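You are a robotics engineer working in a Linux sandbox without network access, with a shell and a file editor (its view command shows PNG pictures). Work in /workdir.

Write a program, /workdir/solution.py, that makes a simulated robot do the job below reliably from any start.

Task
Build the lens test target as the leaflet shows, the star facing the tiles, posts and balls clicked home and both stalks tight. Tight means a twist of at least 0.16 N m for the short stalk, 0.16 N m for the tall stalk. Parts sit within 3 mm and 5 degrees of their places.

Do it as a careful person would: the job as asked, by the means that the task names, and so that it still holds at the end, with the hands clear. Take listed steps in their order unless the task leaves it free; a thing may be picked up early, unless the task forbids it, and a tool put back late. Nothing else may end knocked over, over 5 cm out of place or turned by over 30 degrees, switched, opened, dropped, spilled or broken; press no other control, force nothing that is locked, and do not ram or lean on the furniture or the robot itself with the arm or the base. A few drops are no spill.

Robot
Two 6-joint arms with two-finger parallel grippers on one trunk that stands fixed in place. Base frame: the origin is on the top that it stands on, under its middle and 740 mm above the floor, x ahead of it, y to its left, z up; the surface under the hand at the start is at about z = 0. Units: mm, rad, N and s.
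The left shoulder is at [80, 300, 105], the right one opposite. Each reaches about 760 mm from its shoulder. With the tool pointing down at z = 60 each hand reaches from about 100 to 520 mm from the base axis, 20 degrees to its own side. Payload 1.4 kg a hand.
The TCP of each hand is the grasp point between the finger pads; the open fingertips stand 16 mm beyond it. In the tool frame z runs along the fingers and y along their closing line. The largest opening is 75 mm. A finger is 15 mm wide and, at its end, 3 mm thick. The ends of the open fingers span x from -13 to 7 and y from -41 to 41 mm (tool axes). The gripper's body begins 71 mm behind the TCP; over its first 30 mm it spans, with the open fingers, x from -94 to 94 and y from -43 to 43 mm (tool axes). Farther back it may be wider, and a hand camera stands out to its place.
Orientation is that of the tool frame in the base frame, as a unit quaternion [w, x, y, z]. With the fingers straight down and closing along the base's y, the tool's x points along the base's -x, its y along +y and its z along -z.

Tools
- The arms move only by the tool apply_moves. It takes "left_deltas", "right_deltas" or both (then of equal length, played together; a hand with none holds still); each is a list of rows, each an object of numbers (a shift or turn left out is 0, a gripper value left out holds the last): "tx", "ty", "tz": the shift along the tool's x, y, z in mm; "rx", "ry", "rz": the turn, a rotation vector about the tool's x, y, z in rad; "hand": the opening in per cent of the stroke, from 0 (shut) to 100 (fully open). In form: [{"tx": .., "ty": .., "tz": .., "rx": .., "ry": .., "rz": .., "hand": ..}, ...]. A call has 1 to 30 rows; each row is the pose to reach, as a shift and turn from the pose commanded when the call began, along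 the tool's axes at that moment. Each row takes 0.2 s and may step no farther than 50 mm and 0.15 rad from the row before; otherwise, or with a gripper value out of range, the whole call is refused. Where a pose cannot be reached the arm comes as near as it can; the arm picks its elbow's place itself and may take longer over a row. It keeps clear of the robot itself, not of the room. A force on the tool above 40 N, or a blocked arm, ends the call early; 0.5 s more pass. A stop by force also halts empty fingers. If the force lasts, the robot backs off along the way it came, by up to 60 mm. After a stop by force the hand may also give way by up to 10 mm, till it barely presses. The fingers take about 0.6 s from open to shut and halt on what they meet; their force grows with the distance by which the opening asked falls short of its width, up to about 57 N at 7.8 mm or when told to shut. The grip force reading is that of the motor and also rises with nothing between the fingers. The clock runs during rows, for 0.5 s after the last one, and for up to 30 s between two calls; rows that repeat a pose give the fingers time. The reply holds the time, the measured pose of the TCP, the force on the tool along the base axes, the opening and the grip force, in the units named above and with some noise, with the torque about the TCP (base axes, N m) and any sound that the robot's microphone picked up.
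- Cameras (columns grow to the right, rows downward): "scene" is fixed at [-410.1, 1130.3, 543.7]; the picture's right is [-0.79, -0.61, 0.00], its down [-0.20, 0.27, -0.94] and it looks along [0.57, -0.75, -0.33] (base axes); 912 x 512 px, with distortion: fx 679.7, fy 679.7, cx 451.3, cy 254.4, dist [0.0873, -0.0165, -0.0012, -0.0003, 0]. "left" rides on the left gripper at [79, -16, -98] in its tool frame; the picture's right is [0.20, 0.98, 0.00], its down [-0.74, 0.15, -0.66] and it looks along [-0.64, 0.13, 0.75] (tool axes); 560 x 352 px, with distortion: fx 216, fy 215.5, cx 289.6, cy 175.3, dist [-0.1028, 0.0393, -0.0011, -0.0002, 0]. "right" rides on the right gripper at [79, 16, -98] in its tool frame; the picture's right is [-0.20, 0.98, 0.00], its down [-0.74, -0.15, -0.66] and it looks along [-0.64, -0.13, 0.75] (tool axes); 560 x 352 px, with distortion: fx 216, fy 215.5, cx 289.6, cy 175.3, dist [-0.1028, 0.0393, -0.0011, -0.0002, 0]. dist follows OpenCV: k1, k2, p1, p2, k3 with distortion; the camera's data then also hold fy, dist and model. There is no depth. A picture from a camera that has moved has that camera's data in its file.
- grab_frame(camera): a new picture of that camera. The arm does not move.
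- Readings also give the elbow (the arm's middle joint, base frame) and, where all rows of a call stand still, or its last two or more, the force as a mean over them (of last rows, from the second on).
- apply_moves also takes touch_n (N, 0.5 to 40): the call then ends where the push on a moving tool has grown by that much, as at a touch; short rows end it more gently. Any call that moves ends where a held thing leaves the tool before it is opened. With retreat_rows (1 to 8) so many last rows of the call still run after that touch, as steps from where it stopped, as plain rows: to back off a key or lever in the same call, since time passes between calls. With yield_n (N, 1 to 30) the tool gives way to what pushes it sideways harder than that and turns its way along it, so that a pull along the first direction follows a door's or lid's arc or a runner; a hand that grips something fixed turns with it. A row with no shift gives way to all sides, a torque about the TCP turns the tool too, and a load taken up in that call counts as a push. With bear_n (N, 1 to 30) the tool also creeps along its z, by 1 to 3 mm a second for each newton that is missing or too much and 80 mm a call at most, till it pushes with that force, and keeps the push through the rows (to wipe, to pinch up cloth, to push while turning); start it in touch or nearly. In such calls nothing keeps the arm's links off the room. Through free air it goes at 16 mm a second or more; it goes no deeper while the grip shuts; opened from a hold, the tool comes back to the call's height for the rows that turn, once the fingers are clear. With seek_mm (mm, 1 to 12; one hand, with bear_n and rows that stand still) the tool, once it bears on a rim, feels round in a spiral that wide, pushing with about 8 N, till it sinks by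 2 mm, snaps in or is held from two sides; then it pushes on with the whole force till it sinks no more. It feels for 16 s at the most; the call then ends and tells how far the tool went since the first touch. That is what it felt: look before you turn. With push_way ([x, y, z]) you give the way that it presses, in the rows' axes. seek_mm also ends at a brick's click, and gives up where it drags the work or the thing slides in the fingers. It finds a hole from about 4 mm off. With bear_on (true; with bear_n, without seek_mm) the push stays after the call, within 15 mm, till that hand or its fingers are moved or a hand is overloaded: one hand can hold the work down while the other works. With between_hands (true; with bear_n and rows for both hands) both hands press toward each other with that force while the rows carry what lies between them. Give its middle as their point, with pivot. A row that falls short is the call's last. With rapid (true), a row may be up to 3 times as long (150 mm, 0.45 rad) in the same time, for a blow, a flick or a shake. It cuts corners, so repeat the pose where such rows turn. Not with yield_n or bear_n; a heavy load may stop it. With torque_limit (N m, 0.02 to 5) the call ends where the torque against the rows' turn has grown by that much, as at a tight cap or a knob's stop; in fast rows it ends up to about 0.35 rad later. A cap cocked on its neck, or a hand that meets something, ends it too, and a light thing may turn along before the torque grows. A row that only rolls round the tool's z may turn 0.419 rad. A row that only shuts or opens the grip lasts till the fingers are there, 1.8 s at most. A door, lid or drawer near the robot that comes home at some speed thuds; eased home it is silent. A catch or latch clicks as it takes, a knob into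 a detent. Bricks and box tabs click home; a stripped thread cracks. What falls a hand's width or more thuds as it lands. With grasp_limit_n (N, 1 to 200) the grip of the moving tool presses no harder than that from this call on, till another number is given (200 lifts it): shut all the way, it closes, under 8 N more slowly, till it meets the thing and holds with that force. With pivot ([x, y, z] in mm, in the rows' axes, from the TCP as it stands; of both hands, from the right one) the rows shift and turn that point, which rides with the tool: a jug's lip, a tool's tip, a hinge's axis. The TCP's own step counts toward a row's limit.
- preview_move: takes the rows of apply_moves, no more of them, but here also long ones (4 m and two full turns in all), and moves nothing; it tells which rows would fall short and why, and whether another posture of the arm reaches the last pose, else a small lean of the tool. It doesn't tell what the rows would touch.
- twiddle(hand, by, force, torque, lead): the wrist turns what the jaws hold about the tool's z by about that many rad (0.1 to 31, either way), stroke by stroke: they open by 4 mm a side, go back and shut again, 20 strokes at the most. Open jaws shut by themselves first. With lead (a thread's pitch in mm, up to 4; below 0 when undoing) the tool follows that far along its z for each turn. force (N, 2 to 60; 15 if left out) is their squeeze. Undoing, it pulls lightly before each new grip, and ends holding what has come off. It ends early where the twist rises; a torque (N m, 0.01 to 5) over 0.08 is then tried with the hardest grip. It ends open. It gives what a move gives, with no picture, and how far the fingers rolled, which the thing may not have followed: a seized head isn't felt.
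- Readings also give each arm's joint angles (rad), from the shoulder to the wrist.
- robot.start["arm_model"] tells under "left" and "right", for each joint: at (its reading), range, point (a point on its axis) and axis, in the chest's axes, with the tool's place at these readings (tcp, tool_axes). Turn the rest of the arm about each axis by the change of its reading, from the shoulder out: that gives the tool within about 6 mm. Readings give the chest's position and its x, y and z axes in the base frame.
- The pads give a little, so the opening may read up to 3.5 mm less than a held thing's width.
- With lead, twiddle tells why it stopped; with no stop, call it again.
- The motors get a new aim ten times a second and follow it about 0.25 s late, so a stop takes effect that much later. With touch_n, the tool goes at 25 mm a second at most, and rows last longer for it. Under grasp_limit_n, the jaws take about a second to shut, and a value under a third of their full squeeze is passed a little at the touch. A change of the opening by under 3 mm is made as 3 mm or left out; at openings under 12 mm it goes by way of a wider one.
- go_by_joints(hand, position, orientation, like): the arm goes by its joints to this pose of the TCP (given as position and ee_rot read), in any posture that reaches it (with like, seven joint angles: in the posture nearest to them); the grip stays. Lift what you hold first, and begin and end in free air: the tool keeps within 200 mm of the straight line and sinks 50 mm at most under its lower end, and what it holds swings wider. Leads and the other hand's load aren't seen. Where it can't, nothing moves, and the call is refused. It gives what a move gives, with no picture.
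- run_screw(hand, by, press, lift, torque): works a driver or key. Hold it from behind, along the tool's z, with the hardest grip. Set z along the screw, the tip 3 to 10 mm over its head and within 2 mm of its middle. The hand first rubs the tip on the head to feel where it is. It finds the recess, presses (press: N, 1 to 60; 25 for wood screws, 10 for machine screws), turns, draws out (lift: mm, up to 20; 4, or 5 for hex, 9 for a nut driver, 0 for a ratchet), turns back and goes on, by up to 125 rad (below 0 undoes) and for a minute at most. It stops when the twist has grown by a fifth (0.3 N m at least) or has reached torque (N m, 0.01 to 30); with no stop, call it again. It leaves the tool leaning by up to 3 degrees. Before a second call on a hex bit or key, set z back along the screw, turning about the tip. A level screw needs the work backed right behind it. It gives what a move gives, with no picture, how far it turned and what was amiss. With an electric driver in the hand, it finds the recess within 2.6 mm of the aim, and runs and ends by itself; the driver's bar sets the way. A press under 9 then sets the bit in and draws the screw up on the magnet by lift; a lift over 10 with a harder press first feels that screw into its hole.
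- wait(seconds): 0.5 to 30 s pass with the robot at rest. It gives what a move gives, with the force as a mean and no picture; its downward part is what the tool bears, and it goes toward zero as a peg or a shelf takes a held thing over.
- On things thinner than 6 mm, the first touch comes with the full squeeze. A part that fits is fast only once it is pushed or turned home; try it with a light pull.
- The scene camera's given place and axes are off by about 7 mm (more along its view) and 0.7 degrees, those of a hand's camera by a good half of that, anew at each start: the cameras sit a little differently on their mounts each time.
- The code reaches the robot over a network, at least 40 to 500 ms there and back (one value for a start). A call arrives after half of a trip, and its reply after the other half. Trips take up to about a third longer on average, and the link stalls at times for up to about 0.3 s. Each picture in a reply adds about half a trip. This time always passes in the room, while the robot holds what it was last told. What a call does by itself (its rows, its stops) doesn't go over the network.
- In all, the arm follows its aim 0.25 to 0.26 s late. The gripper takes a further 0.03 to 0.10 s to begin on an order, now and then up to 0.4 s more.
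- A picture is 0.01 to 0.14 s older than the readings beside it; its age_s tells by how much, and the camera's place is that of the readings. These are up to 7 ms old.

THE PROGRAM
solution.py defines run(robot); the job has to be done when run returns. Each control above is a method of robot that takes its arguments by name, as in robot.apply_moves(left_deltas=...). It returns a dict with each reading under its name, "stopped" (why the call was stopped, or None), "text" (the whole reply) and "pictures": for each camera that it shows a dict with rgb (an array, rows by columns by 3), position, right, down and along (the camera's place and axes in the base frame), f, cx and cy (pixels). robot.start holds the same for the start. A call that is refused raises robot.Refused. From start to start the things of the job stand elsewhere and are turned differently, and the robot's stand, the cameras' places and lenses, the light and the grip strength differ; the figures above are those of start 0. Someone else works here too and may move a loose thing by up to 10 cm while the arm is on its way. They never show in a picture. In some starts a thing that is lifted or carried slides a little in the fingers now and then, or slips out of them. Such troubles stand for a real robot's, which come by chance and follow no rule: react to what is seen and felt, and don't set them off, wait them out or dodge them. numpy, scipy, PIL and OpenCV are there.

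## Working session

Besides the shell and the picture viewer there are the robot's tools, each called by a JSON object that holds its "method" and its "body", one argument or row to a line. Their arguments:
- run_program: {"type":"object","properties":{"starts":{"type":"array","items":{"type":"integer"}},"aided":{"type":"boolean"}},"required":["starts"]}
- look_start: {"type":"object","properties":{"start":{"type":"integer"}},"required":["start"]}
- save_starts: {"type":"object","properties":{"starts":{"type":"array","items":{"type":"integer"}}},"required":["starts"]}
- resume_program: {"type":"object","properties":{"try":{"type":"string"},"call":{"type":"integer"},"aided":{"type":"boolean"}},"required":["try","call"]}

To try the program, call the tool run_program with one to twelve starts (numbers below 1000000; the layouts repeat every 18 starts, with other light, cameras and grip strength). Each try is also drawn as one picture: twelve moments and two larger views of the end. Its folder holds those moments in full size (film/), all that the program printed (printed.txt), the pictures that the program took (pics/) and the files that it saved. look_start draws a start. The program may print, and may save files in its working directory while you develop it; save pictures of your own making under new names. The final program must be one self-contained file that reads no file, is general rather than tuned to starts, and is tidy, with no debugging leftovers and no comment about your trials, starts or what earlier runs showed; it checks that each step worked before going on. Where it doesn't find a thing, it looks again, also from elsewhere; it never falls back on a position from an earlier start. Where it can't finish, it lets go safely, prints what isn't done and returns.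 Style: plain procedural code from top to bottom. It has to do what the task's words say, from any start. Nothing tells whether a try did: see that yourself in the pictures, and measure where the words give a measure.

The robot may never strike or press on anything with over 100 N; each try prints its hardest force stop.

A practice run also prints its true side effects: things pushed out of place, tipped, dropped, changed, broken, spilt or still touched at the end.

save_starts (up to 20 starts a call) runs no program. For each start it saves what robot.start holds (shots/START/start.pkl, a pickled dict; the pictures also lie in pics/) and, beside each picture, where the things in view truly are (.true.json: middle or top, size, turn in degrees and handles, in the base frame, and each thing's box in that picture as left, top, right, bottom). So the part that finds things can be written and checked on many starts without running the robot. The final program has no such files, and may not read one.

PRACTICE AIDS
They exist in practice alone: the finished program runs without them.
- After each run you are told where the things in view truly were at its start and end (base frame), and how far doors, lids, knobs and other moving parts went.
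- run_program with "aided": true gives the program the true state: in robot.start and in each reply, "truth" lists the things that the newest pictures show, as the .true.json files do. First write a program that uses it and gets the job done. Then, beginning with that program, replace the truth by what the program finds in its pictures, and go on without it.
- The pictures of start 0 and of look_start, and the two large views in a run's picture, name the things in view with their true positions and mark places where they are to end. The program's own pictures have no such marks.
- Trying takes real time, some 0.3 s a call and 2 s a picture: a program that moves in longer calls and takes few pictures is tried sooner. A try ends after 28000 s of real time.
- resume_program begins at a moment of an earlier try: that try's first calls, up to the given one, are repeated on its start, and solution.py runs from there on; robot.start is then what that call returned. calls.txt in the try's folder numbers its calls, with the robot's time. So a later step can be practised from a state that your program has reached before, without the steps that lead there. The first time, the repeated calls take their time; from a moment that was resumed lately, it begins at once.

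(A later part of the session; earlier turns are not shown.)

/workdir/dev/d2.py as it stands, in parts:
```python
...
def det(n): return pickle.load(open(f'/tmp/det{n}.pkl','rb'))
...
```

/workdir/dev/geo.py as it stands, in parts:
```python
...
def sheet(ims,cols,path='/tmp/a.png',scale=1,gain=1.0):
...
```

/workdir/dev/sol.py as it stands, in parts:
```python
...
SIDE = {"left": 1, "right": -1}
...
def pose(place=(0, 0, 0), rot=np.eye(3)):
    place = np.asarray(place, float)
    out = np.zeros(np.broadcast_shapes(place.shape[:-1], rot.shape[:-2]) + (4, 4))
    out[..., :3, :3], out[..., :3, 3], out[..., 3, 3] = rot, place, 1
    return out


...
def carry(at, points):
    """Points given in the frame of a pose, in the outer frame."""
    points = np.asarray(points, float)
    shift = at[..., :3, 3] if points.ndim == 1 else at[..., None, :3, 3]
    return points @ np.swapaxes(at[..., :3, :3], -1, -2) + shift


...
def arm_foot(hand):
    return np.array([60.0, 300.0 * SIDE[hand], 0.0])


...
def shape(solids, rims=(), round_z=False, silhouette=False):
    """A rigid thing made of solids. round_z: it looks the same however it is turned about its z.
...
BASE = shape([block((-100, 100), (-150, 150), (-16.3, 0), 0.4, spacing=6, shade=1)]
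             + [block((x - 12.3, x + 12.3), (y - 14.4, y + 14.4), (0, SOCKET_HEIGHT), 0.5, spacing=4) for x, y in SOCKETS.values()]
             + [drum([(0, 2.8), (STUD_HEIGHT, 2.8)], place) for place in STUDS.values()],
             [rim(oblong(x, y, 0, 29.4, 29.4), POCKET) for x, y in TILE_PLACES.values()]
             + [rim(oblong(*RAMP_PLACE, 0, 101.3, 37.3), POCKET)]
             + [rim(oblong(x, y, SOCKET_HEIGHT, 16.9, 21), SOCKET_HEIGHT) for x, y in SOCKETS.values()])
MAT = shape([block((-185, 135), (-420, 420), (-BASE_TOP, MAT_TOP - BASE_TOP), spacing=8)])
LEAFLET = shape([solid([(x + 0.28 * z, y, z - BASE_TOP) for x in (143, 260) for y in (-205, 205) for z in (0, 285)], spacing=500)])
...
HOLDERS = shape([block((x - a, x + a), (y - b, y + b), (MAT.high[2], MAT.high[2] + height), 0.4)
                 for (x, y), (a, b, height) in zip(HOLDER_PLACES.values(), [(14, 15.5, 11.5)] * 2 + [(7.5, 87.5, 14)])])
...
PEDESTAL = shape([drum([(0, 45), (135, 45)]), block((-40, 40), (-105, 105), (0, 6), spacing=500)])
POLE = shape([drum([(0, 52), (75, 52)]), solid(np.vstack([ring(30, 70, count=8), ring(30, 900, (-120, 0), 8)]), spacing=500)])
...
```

```bash
cd /workdir; cat src/74_search.py src/76_find.py src/80_plan.py; cat dev/build.py dev/sv.py dev/d4.py dev/d2.py dev/p0.py dev/t_survey.py dev/fake.py dev/viz.py
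```

```text
# ---------------------------------------------------------------- finding the parts

CELL = 3.0
LEVELS = (7, 20, 45, 75, 100)


def floor_at(world, points):
    """The height of the table, the mat or the plate under points."""
    local = carry(inverse(world.base), points)[..., :2]
    on_mat, on_plate = (((local > form.low[:2]) & (local < form.high[:2])).all(-1) for form in (MAT, BASE))
    return np.where(on_plate, BASE_TOP, MAT_TOP * on_mat)


def known_things(world, without=None):
    """What may hide a part: pairs of shape and pose."""
    parts = [(part.form, part.at) for part in world.parts if part.at is not None and part is not without]
    return [(form, world.base) for form in (BASE, HOLDERS, LEAFLET)] + parts


def likeness(tint, colour):
    """From 0 to 1: how like a colour, and how unlike the bare mat and table, the tints are."""
    def near(name):
        mean, spread = np.array(COLOURS[name], np.float32)
        return np.exp(-((((tint - mean) / spread) ** 2).sum(-1) / 5) ** 2)

    return near(colour) * (1 - np.maximum(near("mat"), near("table")))


def tint_map(world, views, low, high, screens):
    """The median tints that the views show, past the screens, at points on some levels over the floor."""
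    grid = level_grid(CELL, low, high)
    grid[..., 2] = floor_at(world, grid)
    images, levels = [tints(view, world.arms[view.hand].white, screens) for view in views], []
    for height in LEVELS:
        rows = []
        for strip in np.array_split(grid + height * EZ, 4):
            stack = np.sort([tints_at(view, image, strip) for view, image in zip(views, images)], 0)
            count = np.isfinite(stack).sum(0, keepdims=True)
            middle = sum(np.take_along_axis(stack, index, 0)[0] for index in ((count - 1) // 2, count // 2)) / 2
            rows.append(np.where(count[0] > 1, middle, 0))
        levels.append(np.concatenate(rows))
    return Record(points=grid, tints=levels)


def resting(form, rest):
    """The tilted shape with its middle over the origin and its lowest point on z = 0."""
    lowest = min(carry(rest, piece.corners)[:, 2].min() - piece.bevel for piece in form.solids)
    return shifted(rest, -np.r_[carry(rest, form.centre)[:2], lowest])


def candidates(chart, part, count=3):
    """The poses in which the part's sections best match the map, for each way that it can lie."""
    form, found = part.form, []
    colours = sorted({piece.colour for piece in form.solids} - {None})
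    fields = {colour: [likeness(tint, colour) for tint in chart.tints] for colour in colours}
    patch = level_grid(CELL / 2, [-form.radius - 12] * 2, [form.radius + 12] * 2).reshape(-1, 3)
    for rest in (resting(form, rest) for rest in part.rests):
        local = carry(inverse(rest), np.concatenate([patch + height * EZ for height in LEVELS]))
        away, sections = distances(form, local, 20).reshape(len(LEVELS), -1), []
        for colour in colours:
            own = distances(shape([piece for piece in form.solids if piece.colour == colour]), local, 20).reshape(away.shape)
            inside, around = own < 1, (away > 6) & (own < 14)
            values = (inside / (inside.sum() + 1) - 0.6 * around / (around.sum() + 1)) / len(colours)
            sections += [(field, patch[row != 0], row[row != 0]) for field, row in zip(fields[colour], values) if row.any()]
        yaws = np.arange(0, 2 * np.pi, 7 / form.radius) if tilt(rest) > 0.1 or not form.round_z else [0]
        best, best_yaw = np.zeros((2,) + chart.points.shape[:2])
        for yaw in yaws:
            score = sum(swept(*section, yaw, CELL) for section in sections)
            best, best_yaw = np.maximum(score, best), np.where(score > best, yaw, best_yaw)
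        for _ in range(count):
            cell = np.unravel_index(best.argmax(), best.shape)
            found.append((best[cell], pose(chart.points[cell], turn(best_yaw[cell] * EZ)) @ rest))
            best[np.linalg.norm(chart.points - chart.points[cell], axis=-1) < 20] = 0
    top = max(score for score, _ in found)
    return [at for score, at in found if score > max(0.08, 0.5 * top)]


def colour_match(form, at, views, screens):
    """From 0 to 1: how well the views show the colours of the shape's solids, and show them nowhere round it."""
    matches, spills = [], [0.0]
    painted = [piece for piece in form.solids if piece.colour]
    for piece in painted:
        middle = piece.corners.mean(0)
        inner = middle + 6 * np.vstack([np.eye(3), -np.eye(3)]) if piece.ball else middle + 0.6 * (piece.corners - middle)
        others = [(shape([other]), at) for other in painted if other.colour != piece.colour]
        points, values = carry(at, inner), []
        for view in views:
            values.extend(likeness(tints_at(view, view.tint, points[unscreened(view, points, screens + others)]), piece.colour))
        matches.append((np.nansum(values) + 0.5) / (np.isfinite(values).sum() + 1))
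    for view in views:
        points, ways, _, contour = seen_edges(view, form, at, screens)
        points, ways = carry(at, points[contour]), ways[contour] @ at[:3, :3].T
        beyond = points + np.cross(ways, view.at[:3, 3] - points) * 3.5 / view.lens[0]
        tint = tints_at(view, view.tint, beyond[unscreened(view, beyond, screens + [(form, at)], 0)])
        spills.extend(np.max([likeness(tint, piece.colour) for piece in painted], 0))
    return np.mean(matches) * (1 - np.nanmean(spills)) ** 2


def best_views(world, views, form, at, screens, count):
    """The views that show a shape largest."""
    sizes = [len(seen_edges(view, form, at, screens)[0]) / np.linalg.norm(view.at[:3, 3] - carry(at, form.centre)) ** 2
             for view in views]
    chosen = [views[index] for index in np.argsort(sizes)[::-1][:count] if sizes[index] > 0.2 * max(sizes)]
    for view in chosen:
        if not hasattr(view, "tint"):
            view.tint = tints(view, world.arms[view.hand].white)
    return chosen


def rivals(world, part, at):
    """The poses that are easily mistaken for this one."""
    form, middle = part.form, carry(at, part.form.centre)
    if part.kind not in ("tile", "ball"):
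        length = at[:3, np.argmax(form.high - form.low)]
        turned = [at @ spin(EZ, angle * DEG) for angle in (45, 90, 135)] if part.kind == "post" else []
        return turned + [shifted(at, length * slide) for slide in (-15, -7, 7, 15) if abs(length[2]) < 0.7]
    spot = pose([*middle[:2], floor_at(world, middle)])
    yaws = (0, 30, 60, 90, 120, 150) if part.kind == "tile" else range(0, 360, 40)
    return [spot @ spin(EZ, yaw * DEG) @ resting(form, rest) for rest in part.rests
            for yaw in (yaws if tilt(rest) > 0.1 else yaws[:1 if form.round_z else 3])]


def appraise(world, part, starts, views, slack=1.2):
    """Fits a part from several first poses, then from the rivals of the best.
    Gives the result whose edges and colours agree best, with that score."""
    screens, best = known_things(world, part), Record(score=0.0)
    for _ in range(3):
        before = best.score
        for at in starts:
            near = best_views(world, views, part.form, at, screens, 5)
            result = fit_shape(part.form, at, near, (7, 5, 3, 2), belief((6, 6, 4), (5, 5, 15)), None, screens, slack)
            if result.support > best.score and room(carry(result.at, part.form.centre)[None], np.zeros(1), screens) > 0:
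                result.colour = colour_match(part.form, result.at, near, screens)
                result.score = result.support * (0.2 + 0.8 * result.colour) * result.count / (result.count + 20)
                best = result if result.score > best.score else best
        if best.score < before + 0.03 or best.score > 0.7:
            return best
        starts = rivals(world, part, best.at)
    return best


FINDING_ORDER = ("post", "chart", "ramp", "rail", "tile", "stalk", "ball")
TABLE_LOW, TABLE_HIGH = np.array([-30, -780]), np.array([600, 780])


def credible(part, result):
    """Bare steel looks much like the mat, so less is asked of a post."""
    return result.score > (0.09 if part.kind == "post" else 0.2)


def search(world, parts, views, low=TABLE_LOW, high=TABLE_HIGH):
    """Looks for parts in the views of a stretch of the table. Those not found are left without a pose."""
    for part in parts:
        part.at = None
    for kind in FINDING_ORDER:
        alike = [part for part in parts if part.kind == kind]
        chart = tint_map(world, views, low, high, known_things(world)) if alike else None
        for part in alike:
            result = appraise(world, part, candidates(chart, part), views)
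            part.at, part.score = result.at if credible(part, result) else None, result.score


def find_in_holders(world, views):
    """The posts and the chart are first looked for in their holders on the mat."""
    held = [part for part in world.parts if part.name in HOLDER_PLACES]
    for part in held:
        part.at = world.base @ pose([*HOLDER_PLACES[part.name], MAT.high[2]])
    for part in held:
        result = appraise(world, part, [part.at @ spin(EY, lean * DEG) for lean in (-3, 3)], views)
        part.at, part.score = result.at if credible(part, result) else None, result.score


def take_stock(world, views):
    """Calibrates on the first views, and finds the base and the parts in them."""
    for arm in world.arms.values():
        measure_mount(arm, [view for view in views if view.hand == arm.name])
    for view in views:
        aim_view(world.arms[view.hand], view)
    calibrate_on_base(world, views)
    find_in_holders(world, views)
    resight(world, views)
    search(world, [part for part in world.parts if part.at is None], views)
    world.floors = [(TABLE, np.eye(4)), (MAT, world.base), (BASE, world.base), (HOLDERS, world.base)]
    world.fixtures = world.trunk + [(LEAFLET, world.base)]


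# ---------------------------------------------------------------- choosing grips

# For each kind of part: how far above its seat it is lined up, and how far it is lifted straight up when picked.
HOVER = {"tile": 11, "post": 17, "chart": 113, "rail": 18, "ramp": 11, "stalk": 15, "ball": 14}
LIFT = 25.0
PICK_GAPS, RELEASE_GAP = (16.0, 8.0), 7.0


def pinches(azimuths, width, points, along, pitches, cost=0.0):
    """Grips that close across z with the pads, so far along the fingers, on each point (x, y, z, cost).
    At azimuth 0 they close along y; the fingers are pitched from straight down by each angle."""
    grips = []
    for azimuth, point, pitch, flip in itertools.product(azimuths, points, pitches, (0, np.pi)):
        rot = turn(azimuth * DEG * EZ) @ turn(pitch * DEG * EY) @ DOWN @ turn(flip * EZ)
        grips.append((pose(point[:3], rot) @ pose([1, 0, -along]), width, cost + point[3] + (pitch / 60) ** 2, pitch))
    return grips


def grip_list(part):
    all_round, low, steep = range(0, 360, 15), range(-45, 46, 15), range(-90, 91, 15)
    if part.kind == "tile":
        return pinches((0, 90), 27.9, [(0, 0, 13, 0), (0, 0, 11, 0.3)], 11, low)
    if part.kind == "post":
        points = [(0, 0, z, cost) for z, cost in ((108, 0.3), (90, 0), (70, 0), (50, 0))]
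        return pinches((0,), 19.8, points, 3, steep, 0.2) + pinches((90,), 16, points, 3, steep)
    if part.kind == "chart":
        return pinches((90,), 4, [(0, y, 88, (y / 40) ** 2) for y in range(-45, 46, 15)], 4, range(-70, 71, 10))
    if part.kind == "rail":
        return pinches((90,), 20, [(0, y, 7, (y / 40) ** 2) for y in range(-45, 46, 15)], 11, range(-60, 61, 10))
    if part.kind == "ramp":
        return pinches((0,), 35.8, [(10, 0, 28, 0), (25, 0, 38, 0.2), (-5, 0, 22, 0.3)], 5, range(-60, 61, 15))
    if part.kind == "stalk":
        top = part.form.high[2] - 9
        return (pinches(all_round, 12.9, [(0, 0, z, 0) for z in (30, top - 14)], 5, (0,))
                + pinches(all_round, 12.9, [(0, 0, 29, 0)], 8, range(30, 91, 15)))
    return pinches(all_round, 37.9, [(0, 0, BALL_MIDDLE, 0)], 4, range(0, 91, 13))


def grips_of(part):
    """The part's grips as arrays: tool pose in the part's frame, width, cost and pitch."""
    if not hasattr(part, "grips"):
        at, width, cost, pitch = (np.array(column) for column in zip(*grip_list(part)))
        keep = room(carry(at, BODY_SPHERES[:, :3]), BODY_SPHERES[:, 3], [(part.form, np.eye(4))]) > 4
        part.grips = Record(at=at[keep], width=width[keep], cost=cost[keep], pitch=pitch[keep])
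    return part.grips


def backed(tool, distance):
    return tool @ pose(-distance * EZ)


def strain(world, arm, part, stations, openings):
    """The cost of visiting each set of tool poses (rows of stations) at its opening; inf where that is impossible."""
    joints, margin = joints_for(arm, stations)
    margin = margin.min(1)
    cost = np.where(margin > 0.04, 3 * np.clip(1 - margin / 0.25, 0, 1) ** 2, np.inf)
    others = obstacles_for(world, arm, part)[len(world.floors):]
    for opening in np.unique(openings):
        spheres = hand_spheres(arm.name, opening)
        rows = np.flatnonzero(np.isfinite(cost) & (openings == opening))
        for chunk in np.array_split(rows, 1 + len(rows) // 100) if len(rows) else ():
            low = room(carry(stations[chunk], spheres[:, :3]), spheres[:, 3], world.floors, 4).min(1)
            side = arm_room(arm, joints[chunk], spheres, others, 12).min(1)
            cost[chunk] += np.where((low > 0.3) & (side > 1), 0.5 * (1 - low / 4) ** 2 + 4 * (1 - side / 12) ** 3, np.inf)
    return cost


def pick_costs(world, arm, part, at):
    """For each grip: the cost of taking the part where it lies at that pose, and the opening to come with."""
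    grips = grips_of(part)
    tools = at @ grips.at
    stations = np.stack([tools, backed(tools, 15), backed(tools, 40), shifted(tools, LIFT * EZ)], 1)
    wide, narrow = (strain(world, arm, part, stations, grips.width + spare) for spare in PICK_GAPS)
    steady = 6 * tools[:, 2, 1] ** 2 + 0.5 * (1 + tools[:, 2, 2])
    return np.minimum(wide, narrow + 1) + steady, grips.width + np.where(wide <= narrow + 1, *PICK_GAPS)


def seats_of(world, part):
    return world.base @ part.seat @ spin(EZ, np.arange(part.turns) * 2 * np.pi / part.turns)


def place_costs(world, arm, part, tools, widths):
    """The cost of putting the part in its seat with each of these tool poses."""
    hover = HOVER[part.kind]
    stations = np.stack([tools, shifted(tools, hover / 2 * EZ), shifted(tools, (hover + 6) * EZ), backed(tools, 30)], 1)
    return strain(world, arm, part, stations, widths + RELEASE_GAP)


def seat_costs(world, arm, part):
    """For each grip: the cost of seating the part in the best of the ways that it fits."""
    grips = grips_of(part)
    allowed = np.flatnonzero((grips.pitch == 0) | (part.kind != "stalk"))
    seats = seats_of(world, part)[:1 if part.form.round_z else None]
    costs = np.full(len(grips.at), np.inf)
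    costs[allowed] = np.min([place_costs(world, arm, part, seat @ grips.at[allowed], grips.width[allowed]) for seat in seats], 0)
    if part.form.round_z:
        costs = np.array([costs[np.abs(grips.at[:, 2] - row).max(1) < 1e-3].min() for row in grips.at[:, 2]])
    return costs + grips.cost


def free_spots(world, part):
    """Upright poses on the open mat or table where the part could be put down, in random order."""
    others = world.fixtures + known_things(world, part)
    for _ in range(400):
        place = np.r_[world.dice.uniform((170, -450), (470, 450)), 0]
        rim_points = place + ring(min(part.form.radius, np.hypot(*part.form.high[:2])) + 10, 0, count=12)
        floor = floor_at(world, rim_points)
        if np.ptp(floor) == 0 and room((rim_points + (floor[0] + 15) * EZ)[None], np.zeros(12), others)[0] > 15:
            yield pose(place + floor[0] * EZ, turn(world.dice.uniform(0, 2 * np.pi) * EZ))


def plan_for(world, part):
    """The arm and grip to take the part with, and the spot to put it down on if that grip cannot seat it."""
    arms = list(world.arms.values())
    picks, openings = np.array([pick_costs(world, arm, part, part.at) for arm in arms]).swapaxes(0, 1)
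    seats = np.array([seat_costs(world, arm, part) for arm in arms])
    costs, total, spot = picks + seats, (picks + seats).min(), None
    for at in itertools.islice(free_spots(world, part), 30 if total > 6 and part.kind != "chart" else 0):
        puts = np.array([pick_costs(world, arm, part, at)[0] for arm in arms])
        first = picks + puts + grips_of(part).cost
        if 3 + first.min() + (puts + seats).min() < total:
            costs, total, spot = first, 3 + first.min() + (puts + seats).min(), at
    if not np.isfinite(total):
        raise Failed(f"no grip reaches the {part.name}")
    which, grip = np.unravel_index(costs.argmin(), costs.shape)
    return Record(arm=arms[which], grip=part.grips.at[grip], width=part.grips.width[grip], opening=openings[which, grip],
                  spot=spot, cost=total, pitch=part.grips.pitch[grip], pick=picks[which, grip])
import glob,sys,os
src=''.join(open(f).read() for f in sorted(glob.glob('/workdir/src/[0-9]*.py')))
src=src.rstrip('\n')+'\n'
open('/workdir/dev/sol.py','w').write(src)
if len(sys.argv)>1:
    tail=''.join('\n\n'+open('/workdir/dev/'+t).read() for t in sys.argv[1:] if t!='final')
    open('/workdir/solution.py','w').write(src+tail)
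import pickle,glob,sys,json
import sol
from sol import *
from viz import *
from geo import start
import __main__
def survey(n):
    f=sorted(glob.glob(f'/workdir/runs/00[78]_start{n}/survey.pkl'))[-1]
    world,views,scene=pickle.load(open(f,'rb'))
    for v in views: aim_view(world.arms[v.hand],v)
    return world,views,scene
def truth(n):
    T={}
    for c in ['scene','left','right']:
        for t in json.load(open(f'/workdir/shots/{n}/pics/000_{c}.true.json'))['things']:
            T[(t['name'],tuple(t['centre']))]=t
    return list(T.values())
if __name__=='__main__':
    w,V,s=survey(int(sys.argv[1]))
    sheet([v.rgb for v in V],4,gain=1.3,scale=0.85)
from d1 import *
for n in map(int,sys.argv[1:]):
    w,V,_=survey(n);t=time.time();w.parts=new_parts();T=truth(n);out=[]
    take_stock(w,V)
    for p in w.parts:
        if p.at is None: out.append(p.name+' MISSING %.2f'%p.score);continue
        c=carry(p.at,p.form.centre);d=[np.array(tt['centre'])-c for tt in T if p.name.split()[-1] in tt['name'] and (p.name in tt['name'] or p.kind=='post')]
        d=min(np.linalg.norm(x) for x in d) if d else -1
        out.append('%s%d%s%s'%(p.name[:2]+p.kind[:1],100*p.score,'/d%d'%d if d>14 else '','/t%d'%(tilt(p.at)/DEG) if tilt(p.at)>.5 else ''))
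    print(n,'%.0fs'%(time.time()-t),[len(a.sightings) for a in w.arms.values()],' '.join(out),flush=True)
    for v in V: v.__dict__.pop('tint',None)
    pickle.dump((w,V),open(f'/tmp/det{n}.pkl','wb'))
from d1 import *
def det(n): return pickle.load(open(f'/tmp/det{n}.pkl','rb'))
if __name__=='__main__':
    ims=[]
    for n in range(18):
        w,V=det(n)
        for nm in sys.argv[1:]:
            ims.append(crop(w,V,[p for p in w.parts if p.name==nm][0]))
    sheet(ims,9,scale=1.3)
from d2 import *
for n in map(int,sys.argv[1:]):
    w,V=det(n);out=[];t=time.time()
    for a in w.arms.values(): a.joints=mirrored(a.name,PARKED)
    for p in w.parts:
        if p.at is None: continue
        try:
            pl=plan_for(w,p);out.append('%s:%s%.1f/%d%s'%(p.name[:2]+p.kind[:1],pl.arm.name[0].upper(),pl.cost,pl.pitch,'*' if pl.spot is not None else ''))
        except Failed as e: out.append(p.name+' FAIL')
        p.at=w.base@p.seat
    print(n,'%ds'%(time.time()-t),w.base[:2,3].round(),' '.join(out),flush=True)
def run(robot):
    import pickle,time
    world=new_world(robot);t=time.time();rise(world)
    views=tour(world,world.arms['left'])+tour(world,world.arms['right']);park(world,world.arms['right'])
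    r=robot.grab_frame(camera='scene')
    world.robot=None
    for v in views: v.screens=[]
    pickle.dump((world,views,r),open('survey.pkl','wb'))
from sol import *
from geo import start
class Fake:
    """kinematic stand-in"""
    class Refused(Exception): pass
    def __init__(s,n): s.start=start(n);s.q={h:read_joints(h,s.start) for h in SIDE};s.w={h:75. for h in SIDE};s.rows=0;s.calls=0
    def reply(s):
        r=dict(stopped=None,text='')
        for h in SIDE:
            q=s.q[h];k=SIDE[h];r[h+'_joint angles']=[-k*q[0],q[1],0,q[2],q[3],k*q[4]+np.pi/2,k*q[5]];r[h+'_position']=arm_chain(h,q)[0][:3,3];r[h+'_width']=s.w[h];r[h+'_force']=[0,0,0]
        return r
    def apply_moves(s,**k):
        for h in SIDE:
            T=last=arm_chain(h,s.q[h])[0];rows=k.get(h+'_deltas',[]);assert len(rows)<=30
            for r in rows:
                N=T@nudge(np.eye(4),[r[x] for x in ROW_KEYS]);g=gap(N,last);assert np.linalg.norm(g[:3])<50 and np.linalg.norm(g[3:])<.15,g
                last=N;s.q[h]=arm_solve(h,N)[0];s.w[h]=r.get('hand',s.w[h]/.75)*.75;s.rows+=1
        s.calls+=1;return s.reply()
    def grab_frame(s,camera): return s.start
if __name__=='__main__':
    import time
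    for n in(0,2,3):
        f=Fake(n);t=time.time();w=new_world(f);rise(w);tour(w,w.arms['left']);tour(w,w.arms['right']);park(w,w.arms['right']);print(f.rows,f.calls,time.time()-t)
import numpy as np,cv2,sol
from geo import sheet
np.set_printoptions(precision=2,suppress=True,linewidth=170)
def overlay(view,items,z=2,box=None,gain=1.4,around=None,half=70,raw=False,screens=()):
    a=(255*np.clip(view.rgb/255.*gain,0,1)**0.8).astype(np.uint8);o=np.zeros(2)
    if around is not None:
        u=sol.project(view,np.array(around,float))[0].round().astype(int);H,W=a.shape[:2]
        x=int(np.clip(u[0]-half,0,W-2*half));y=int(np.clip(u[1]-half,0,H-2*half));box=(x,y,x+2*half,y+2*half)
    if box: a=a[box[1]:box[3],box[0]:box[2]];o=np.array(box[:2])
    a=np.ascontiguousarray(cv2.resize(a,None,fx=z,fy=z,interpolation=cv2.INTER_CUBIC))
    cols=[(255,0,0),(0,255,0),(0,200,255),(255,0,255),(255,255,0)]
    for k,(form,at) in enumerate(items):
        keep=view.screens
        if raw: view.screens=[]
        P=sol.seen_edges(view,form,at,screens)[0];view.screens=keep
        for p in sol.project(view,sol.carry(at,P))[0]:
            cv2.circle(a,tuple(int(round(x)) for x in ((p-o+.5)*z-.5)*8),4 if z<3 else 7,cols[k%5],-1,cv2.LINE_AA,3)
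    return a
```

```bash
cd /workdir; cat dev/p1.py dev/p2.py dev/geo.py | head -120; ls /tmp/det*.pkl; ls runs | tail -30
```

```text
from d2 import *
def why(w,a,p,st,op):
    j,m=joints_for(a,st);m=m.min(1);ok=m>.04
    if not ok.any(): return 'ik%.2f'%m.max()
    sp=hand_spheres(a.name,op);st=st[ok][:150];j=j[ok][:150]
    low=room(carry(st,sp[:,:3]),sp[:,3],w.floors,4).min(1);side=arm_room(a,j,sp,obstacles_for(w,a,p)[4:],12).min(1)
    k=np.minimum(low+.7,side).argmax()
    return 'ok%d/%d'%(((low>.3)&(side>1)).sum(),ok.sum())+('' if low[k]>.3 and side[k]>1 else '(l%.0f s%.0f)'%(low[k],side[k]))
nm=sys.argv[1]
for n in map(int,sys.argv[2:]):
    w,V=det(n)
    for a in w.arms.values(): a.joints=mirrored(a.name,PARKED)
    for p in w.parts:
        if p.name==nm: break
        p.at=w.base@p.seat
    g=grips_of(p);out=[]
    for a in w.arms.values():
        T=p.at@g.at;out.append(a.name[0]+' pick '+why(w,a,p,np.stack([T,backed(T,15),backed(T,40),shifted(T,LIFT*EZ)],1),g.width[0]+8))
        G=g.at[g.pitch==0] if p.kind=='stalk' else g.at
        T=np.concatenate([s@G for s in seats_of(w,p)[:1 if p.form.round_z else None]]);h=HOVER[p.kind]
        out.append('seat '+why(w,a,p,np.stack([T,shifted(T,h/2*EZ),shifted(T,(h+6)*EZ),backed(T,30)],1),g.width[0]+7))
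    print(nm,n,w.base[:2,3].round(),carry(p.at,p.form.centre).round(),round(tilt(p.at)/DEG),' '.join(out))
from d2 import *
G=[g for y in range(-70,71,10) for z in(92,80,65) for g in pinches((90,),4,[(0,y,z,0)],6,range(-80,81,10))]
A=np.array([g[0] for g in G]);desc=[(y,z,p,f) for y in range(-70,71,10) for z in(92,80,65) for p in range(-80,81,10) for f in(0,1)]
keep=room(carry(A,BODY_SPHERES[:,:3]),BODY_SPHERES[:,3],[(CHART,np.eye(4))])>4
A=A[keep];desc=np.array(desc)[keep]
for n in map(int,sys.argv[1:]):
    w,V=det(n)
    for a in w.arms.values(): a.joints=mirrored(a.name,PARKED)
    for p in w.parts:
        if p.kind=='chart': break
        p.at=w.base@p.seat
    op=np.full(len(A),12.)
    for a in w.arms.values():
        T=p.at@A;pk=strain(w,a,p,np.stack([T,backed(T,15),backed(T,40),shifted(T,LIFT*EZ)],1),op)
        out=[]
        for early,al in((0,0),(20,0),(40,0),(40,5),(40,10)):
            S=w.base@p.seat;T=shifted(S@A,early*EZ);H=shifted(S@spin(EY,-al*DEG)@A,110*EZ);M=shifted(S@spin(EY,-al/3*DEG)@A,80*EZ)
            c=strain(w,a,p,np.stack([T,M,H,backed(T,30)],1),op);k=(c+pk).argmin()
            out.append('e%d a%d: seat %d %.1f both %d %.1f %s'%(early,al,np.isfinite(c).sum(),c.min(),np.isfinite(c+pk).sum(),(c+pk)[k],desc[k] if np.isfinite((c+pk)[k]) else desc[c.argmin()]))
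        print(n,w.base[:2,3].round(),a.name[0],'pick',np.isfinite(pk).sum(),' | '.join(out))
import numpy as np, cv2, pickle, json
def ray(cam,px):
    K=np.array([[cam['f'],0,cam['cx']],[0,cam.get('fy',cam['f']),cam['cy']],[0,0,1.]])
    p=cv2.undistortPointsIter(np.array(px,float).reshape(-1,1,2),K,np.array(cam['dist'],float),None,None,(3,50,1e-9)).reshape(-1,2)
    R=np.array([cam['right'],cam['down'],cam['along']]).T
    return (R@np.c_[p,np.ones(len(p))].T).T
def onz(cam,px,z):
    r=ray(cam,px); o=np.array(cam['position'])
    return o+r*((z-o[2])/r[:,2:3])
def proj(cam,P):
    R=np.array([cam['right'],cam['down'],cam['along']])
    q=(np.atleast_2d(P)-cam['position'])@R.T
    K=np.array([[cam['f'],0,cam['cx']],[0,cam.get('fy',cam['f']),cam['cy']],[0,0,1.]])
    return cv2.projectPoints(q.astype(float),np.zeros(3),np.zeros(3),K,np.array(cam['dist'],float))[0].reshape(-1,2)
def start(s): return pickle.load(open(f'/workdir/shots/{s}/start.pkl','rb'))
def tri(cams,pxs):
    A=np.zeros((3,3));b=np.zeros(3)
    for c,p in zip(cams,pxs):
        r=ray(c,p)[0]; r/=np.linalg.norm(r); M=np.eye(3)-np.outer(r,r); A+=M;b+=M@np.array(c['position'])
    return np.linalg.solve(A,b)
from PIL import Image
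def sheet(ims,cols,path='/tmp/a.png',scale=1,gain=1.0):
    ims=[np.asarray(i) for i in ims]
    h=max(i.shape[0] for i in ims);w=max(i.shape[1] for i in ims);rows=-(-len(ims)//cols)
    W=np.zeros((rows*h,cols*w,3),np.uint8)
    for k,i in enumerate(ims):
        if i.ndim==2: i=np.dstack([i]*3)
        W[k//cols*h:k//cols*h+i.shape[0],k%cols*w:k%cols*w+i.shape[1]]=i
    if gain!=1: W=(255*np.clip(W/255.*gain,0,1)**0.8).astype(np.uint8)
    if scale!=1: W=cv2.resize(W,None,fx=scale,fy=scale,interpolation=cv2.INTER_AREA if scale<1 else cv2.INTER_CUBIC)
    Image.fromarray(W).save(path)
def pics(run): return [e for e in pickle.load(open(f'/workdir/runs/{run}/log.pkl','rb')) if e[0]=='pic']
def zoom(im,box,z=4,step=10,gain=2.0):
    x0,y0,x1,y1=box
    a=(255*np.clip(im[y0:y1,x0:x1]/255.*gain,0,1)**0.7).astype(np.uint8)
    a=cv2.resize(a,None,fx=z,fy=z,interpolation=cv2.INTER_CUBIC)
    if step:
        for x in range(-(-x0//step)*step,x1,step):
            X=int((x-x0+.5)*z);cv2.line(a,(X,0),(X,5),(255,0,0),1)
            if x%(2*step)==0: cv2.putText(a,str(x),(X-12,17),0,0.4,(255,0,0),1)
        for y in range(-(-y0//step)*step,y1,step):
            Y=int((y-y0+.5)*z);cv2.line(a,(0,Y),(5,Y),(255,0,0),1)
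            if y%(2*step)==0: cv2.putText(a,str(y),(7,Y+4),0,0.4,(255,0,0),1)
    return a
/tmp/det0.pkl
/tmp/det1.pkl
/tmp/det10.pkl
/tmp/det11.pkl
/tmp/det12.pkl
/tmp/det13.pkl
/tmp/det14.pkl
/tmp/det15.pkl
/tmp/det16.pkl
/tmp/det17.pkl
/tmp/det2.pkl
/tmp/det3.pkl
/tmp/det4.pkl
/tmp/det5.pkl
/tmp/det6.pkl
/tmp/det7.pkl
/tmp/det8.pkl
/tmp/det9.pkl
002_start1
003_start0
004_start2
004_start3
005_start2
006_start3
007_start0
007_start1
007_start4
007_start5
007_start6
007_start7
008_start10
008_start11
008_start12
008_start13
008_start14
008_start15
008_start16
008_start17
008_start2
008_start3
008_start8
008_start9
```

View /workdir/start0/pics/000_scene.png

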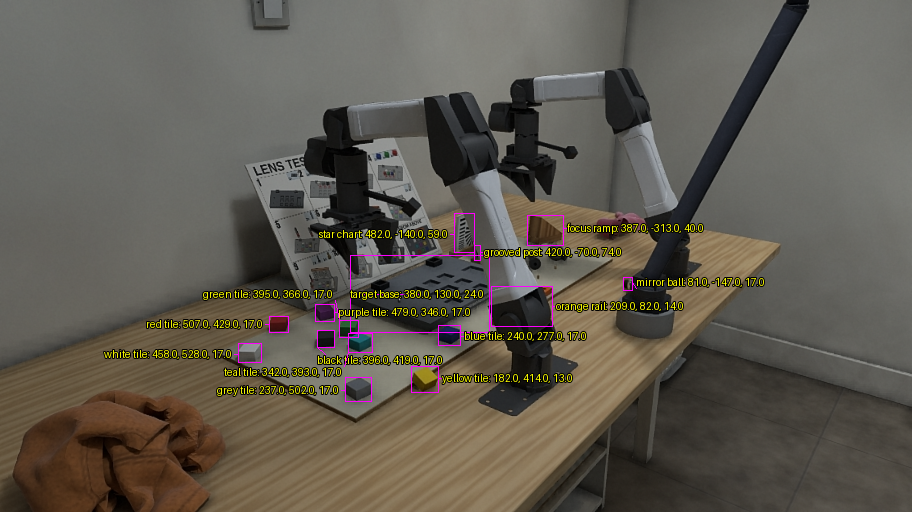

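```bash
cd /workdir/dev; export OMP_NUM_THREADS=1 OPENBLAS_NUM_THREADS=1; python3 build.py; cat > top.py <<'E'
from d2 import *
C=dict(black=(0,0,0),grey=(120,120,120),white=(255,255,255),yellow=(230,210,0),purple=(130,0,180),teal=(0,170,170),blue=(0,60,220),green=(0,160,0),red=(220,0,0),orange=(255,130,0),walnut=(110,60,20),brass=(190,150,40),steel=(90,110,160),mirror=(255,0,255),print=(40,40,40),scale=(240,240,240))
def top(w,s=0.42,extra=(),label=''):
    im=np.full((int(680*s),int(1400*s),3),200,np.uint8)
    def px(P): return np.c_[(700-P[:,1])*s,(640-P[:,0])*s]
    def draw(form,at,col=None):
        for pc in form.solids:
            c=col or C.get(pc.colour,(60,60,60));u=px(carry(at,pc.corners))
            if pc.ball: cv2.circle(im,tuple(u[0].round().astype(int).tolist()),int(pc.bevel*s),c,-1,cv2.LINE_AA)
            else: cv2.fillConvexPoly(im,cv2.convexHull((u*8).round().astype(np.int32)),c,cv2.LINE_AA,3)
    draw(MAT,w.base,(222,218,200));draw(LEAFLET,w.base,(235,235,235));draw(BASE,w.base,(150,150,160));draw(HOLDERS,w.base,(170,170,170))
    for h in SIDE: draw(PEDESTAL,pose(arm_foot(h)),(100,100,100))
    draw(shape(POLE.solids[:1]),np.eye(4),(100,100,100))
    for p in w.parts:
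        if p.at is not None: draw(p.form,p.at)
    for f,a,c in extra: draw(f,a,c)
    cv2.putText(im,label,(4,14),0,.5,(200,0,0),1)
    return im
if __name__=='__main__':
    sheet([top(det(n)[0],label=str(n)) for n in range(18)],3)
E
python3 top.py
```

```text
(no output)
```

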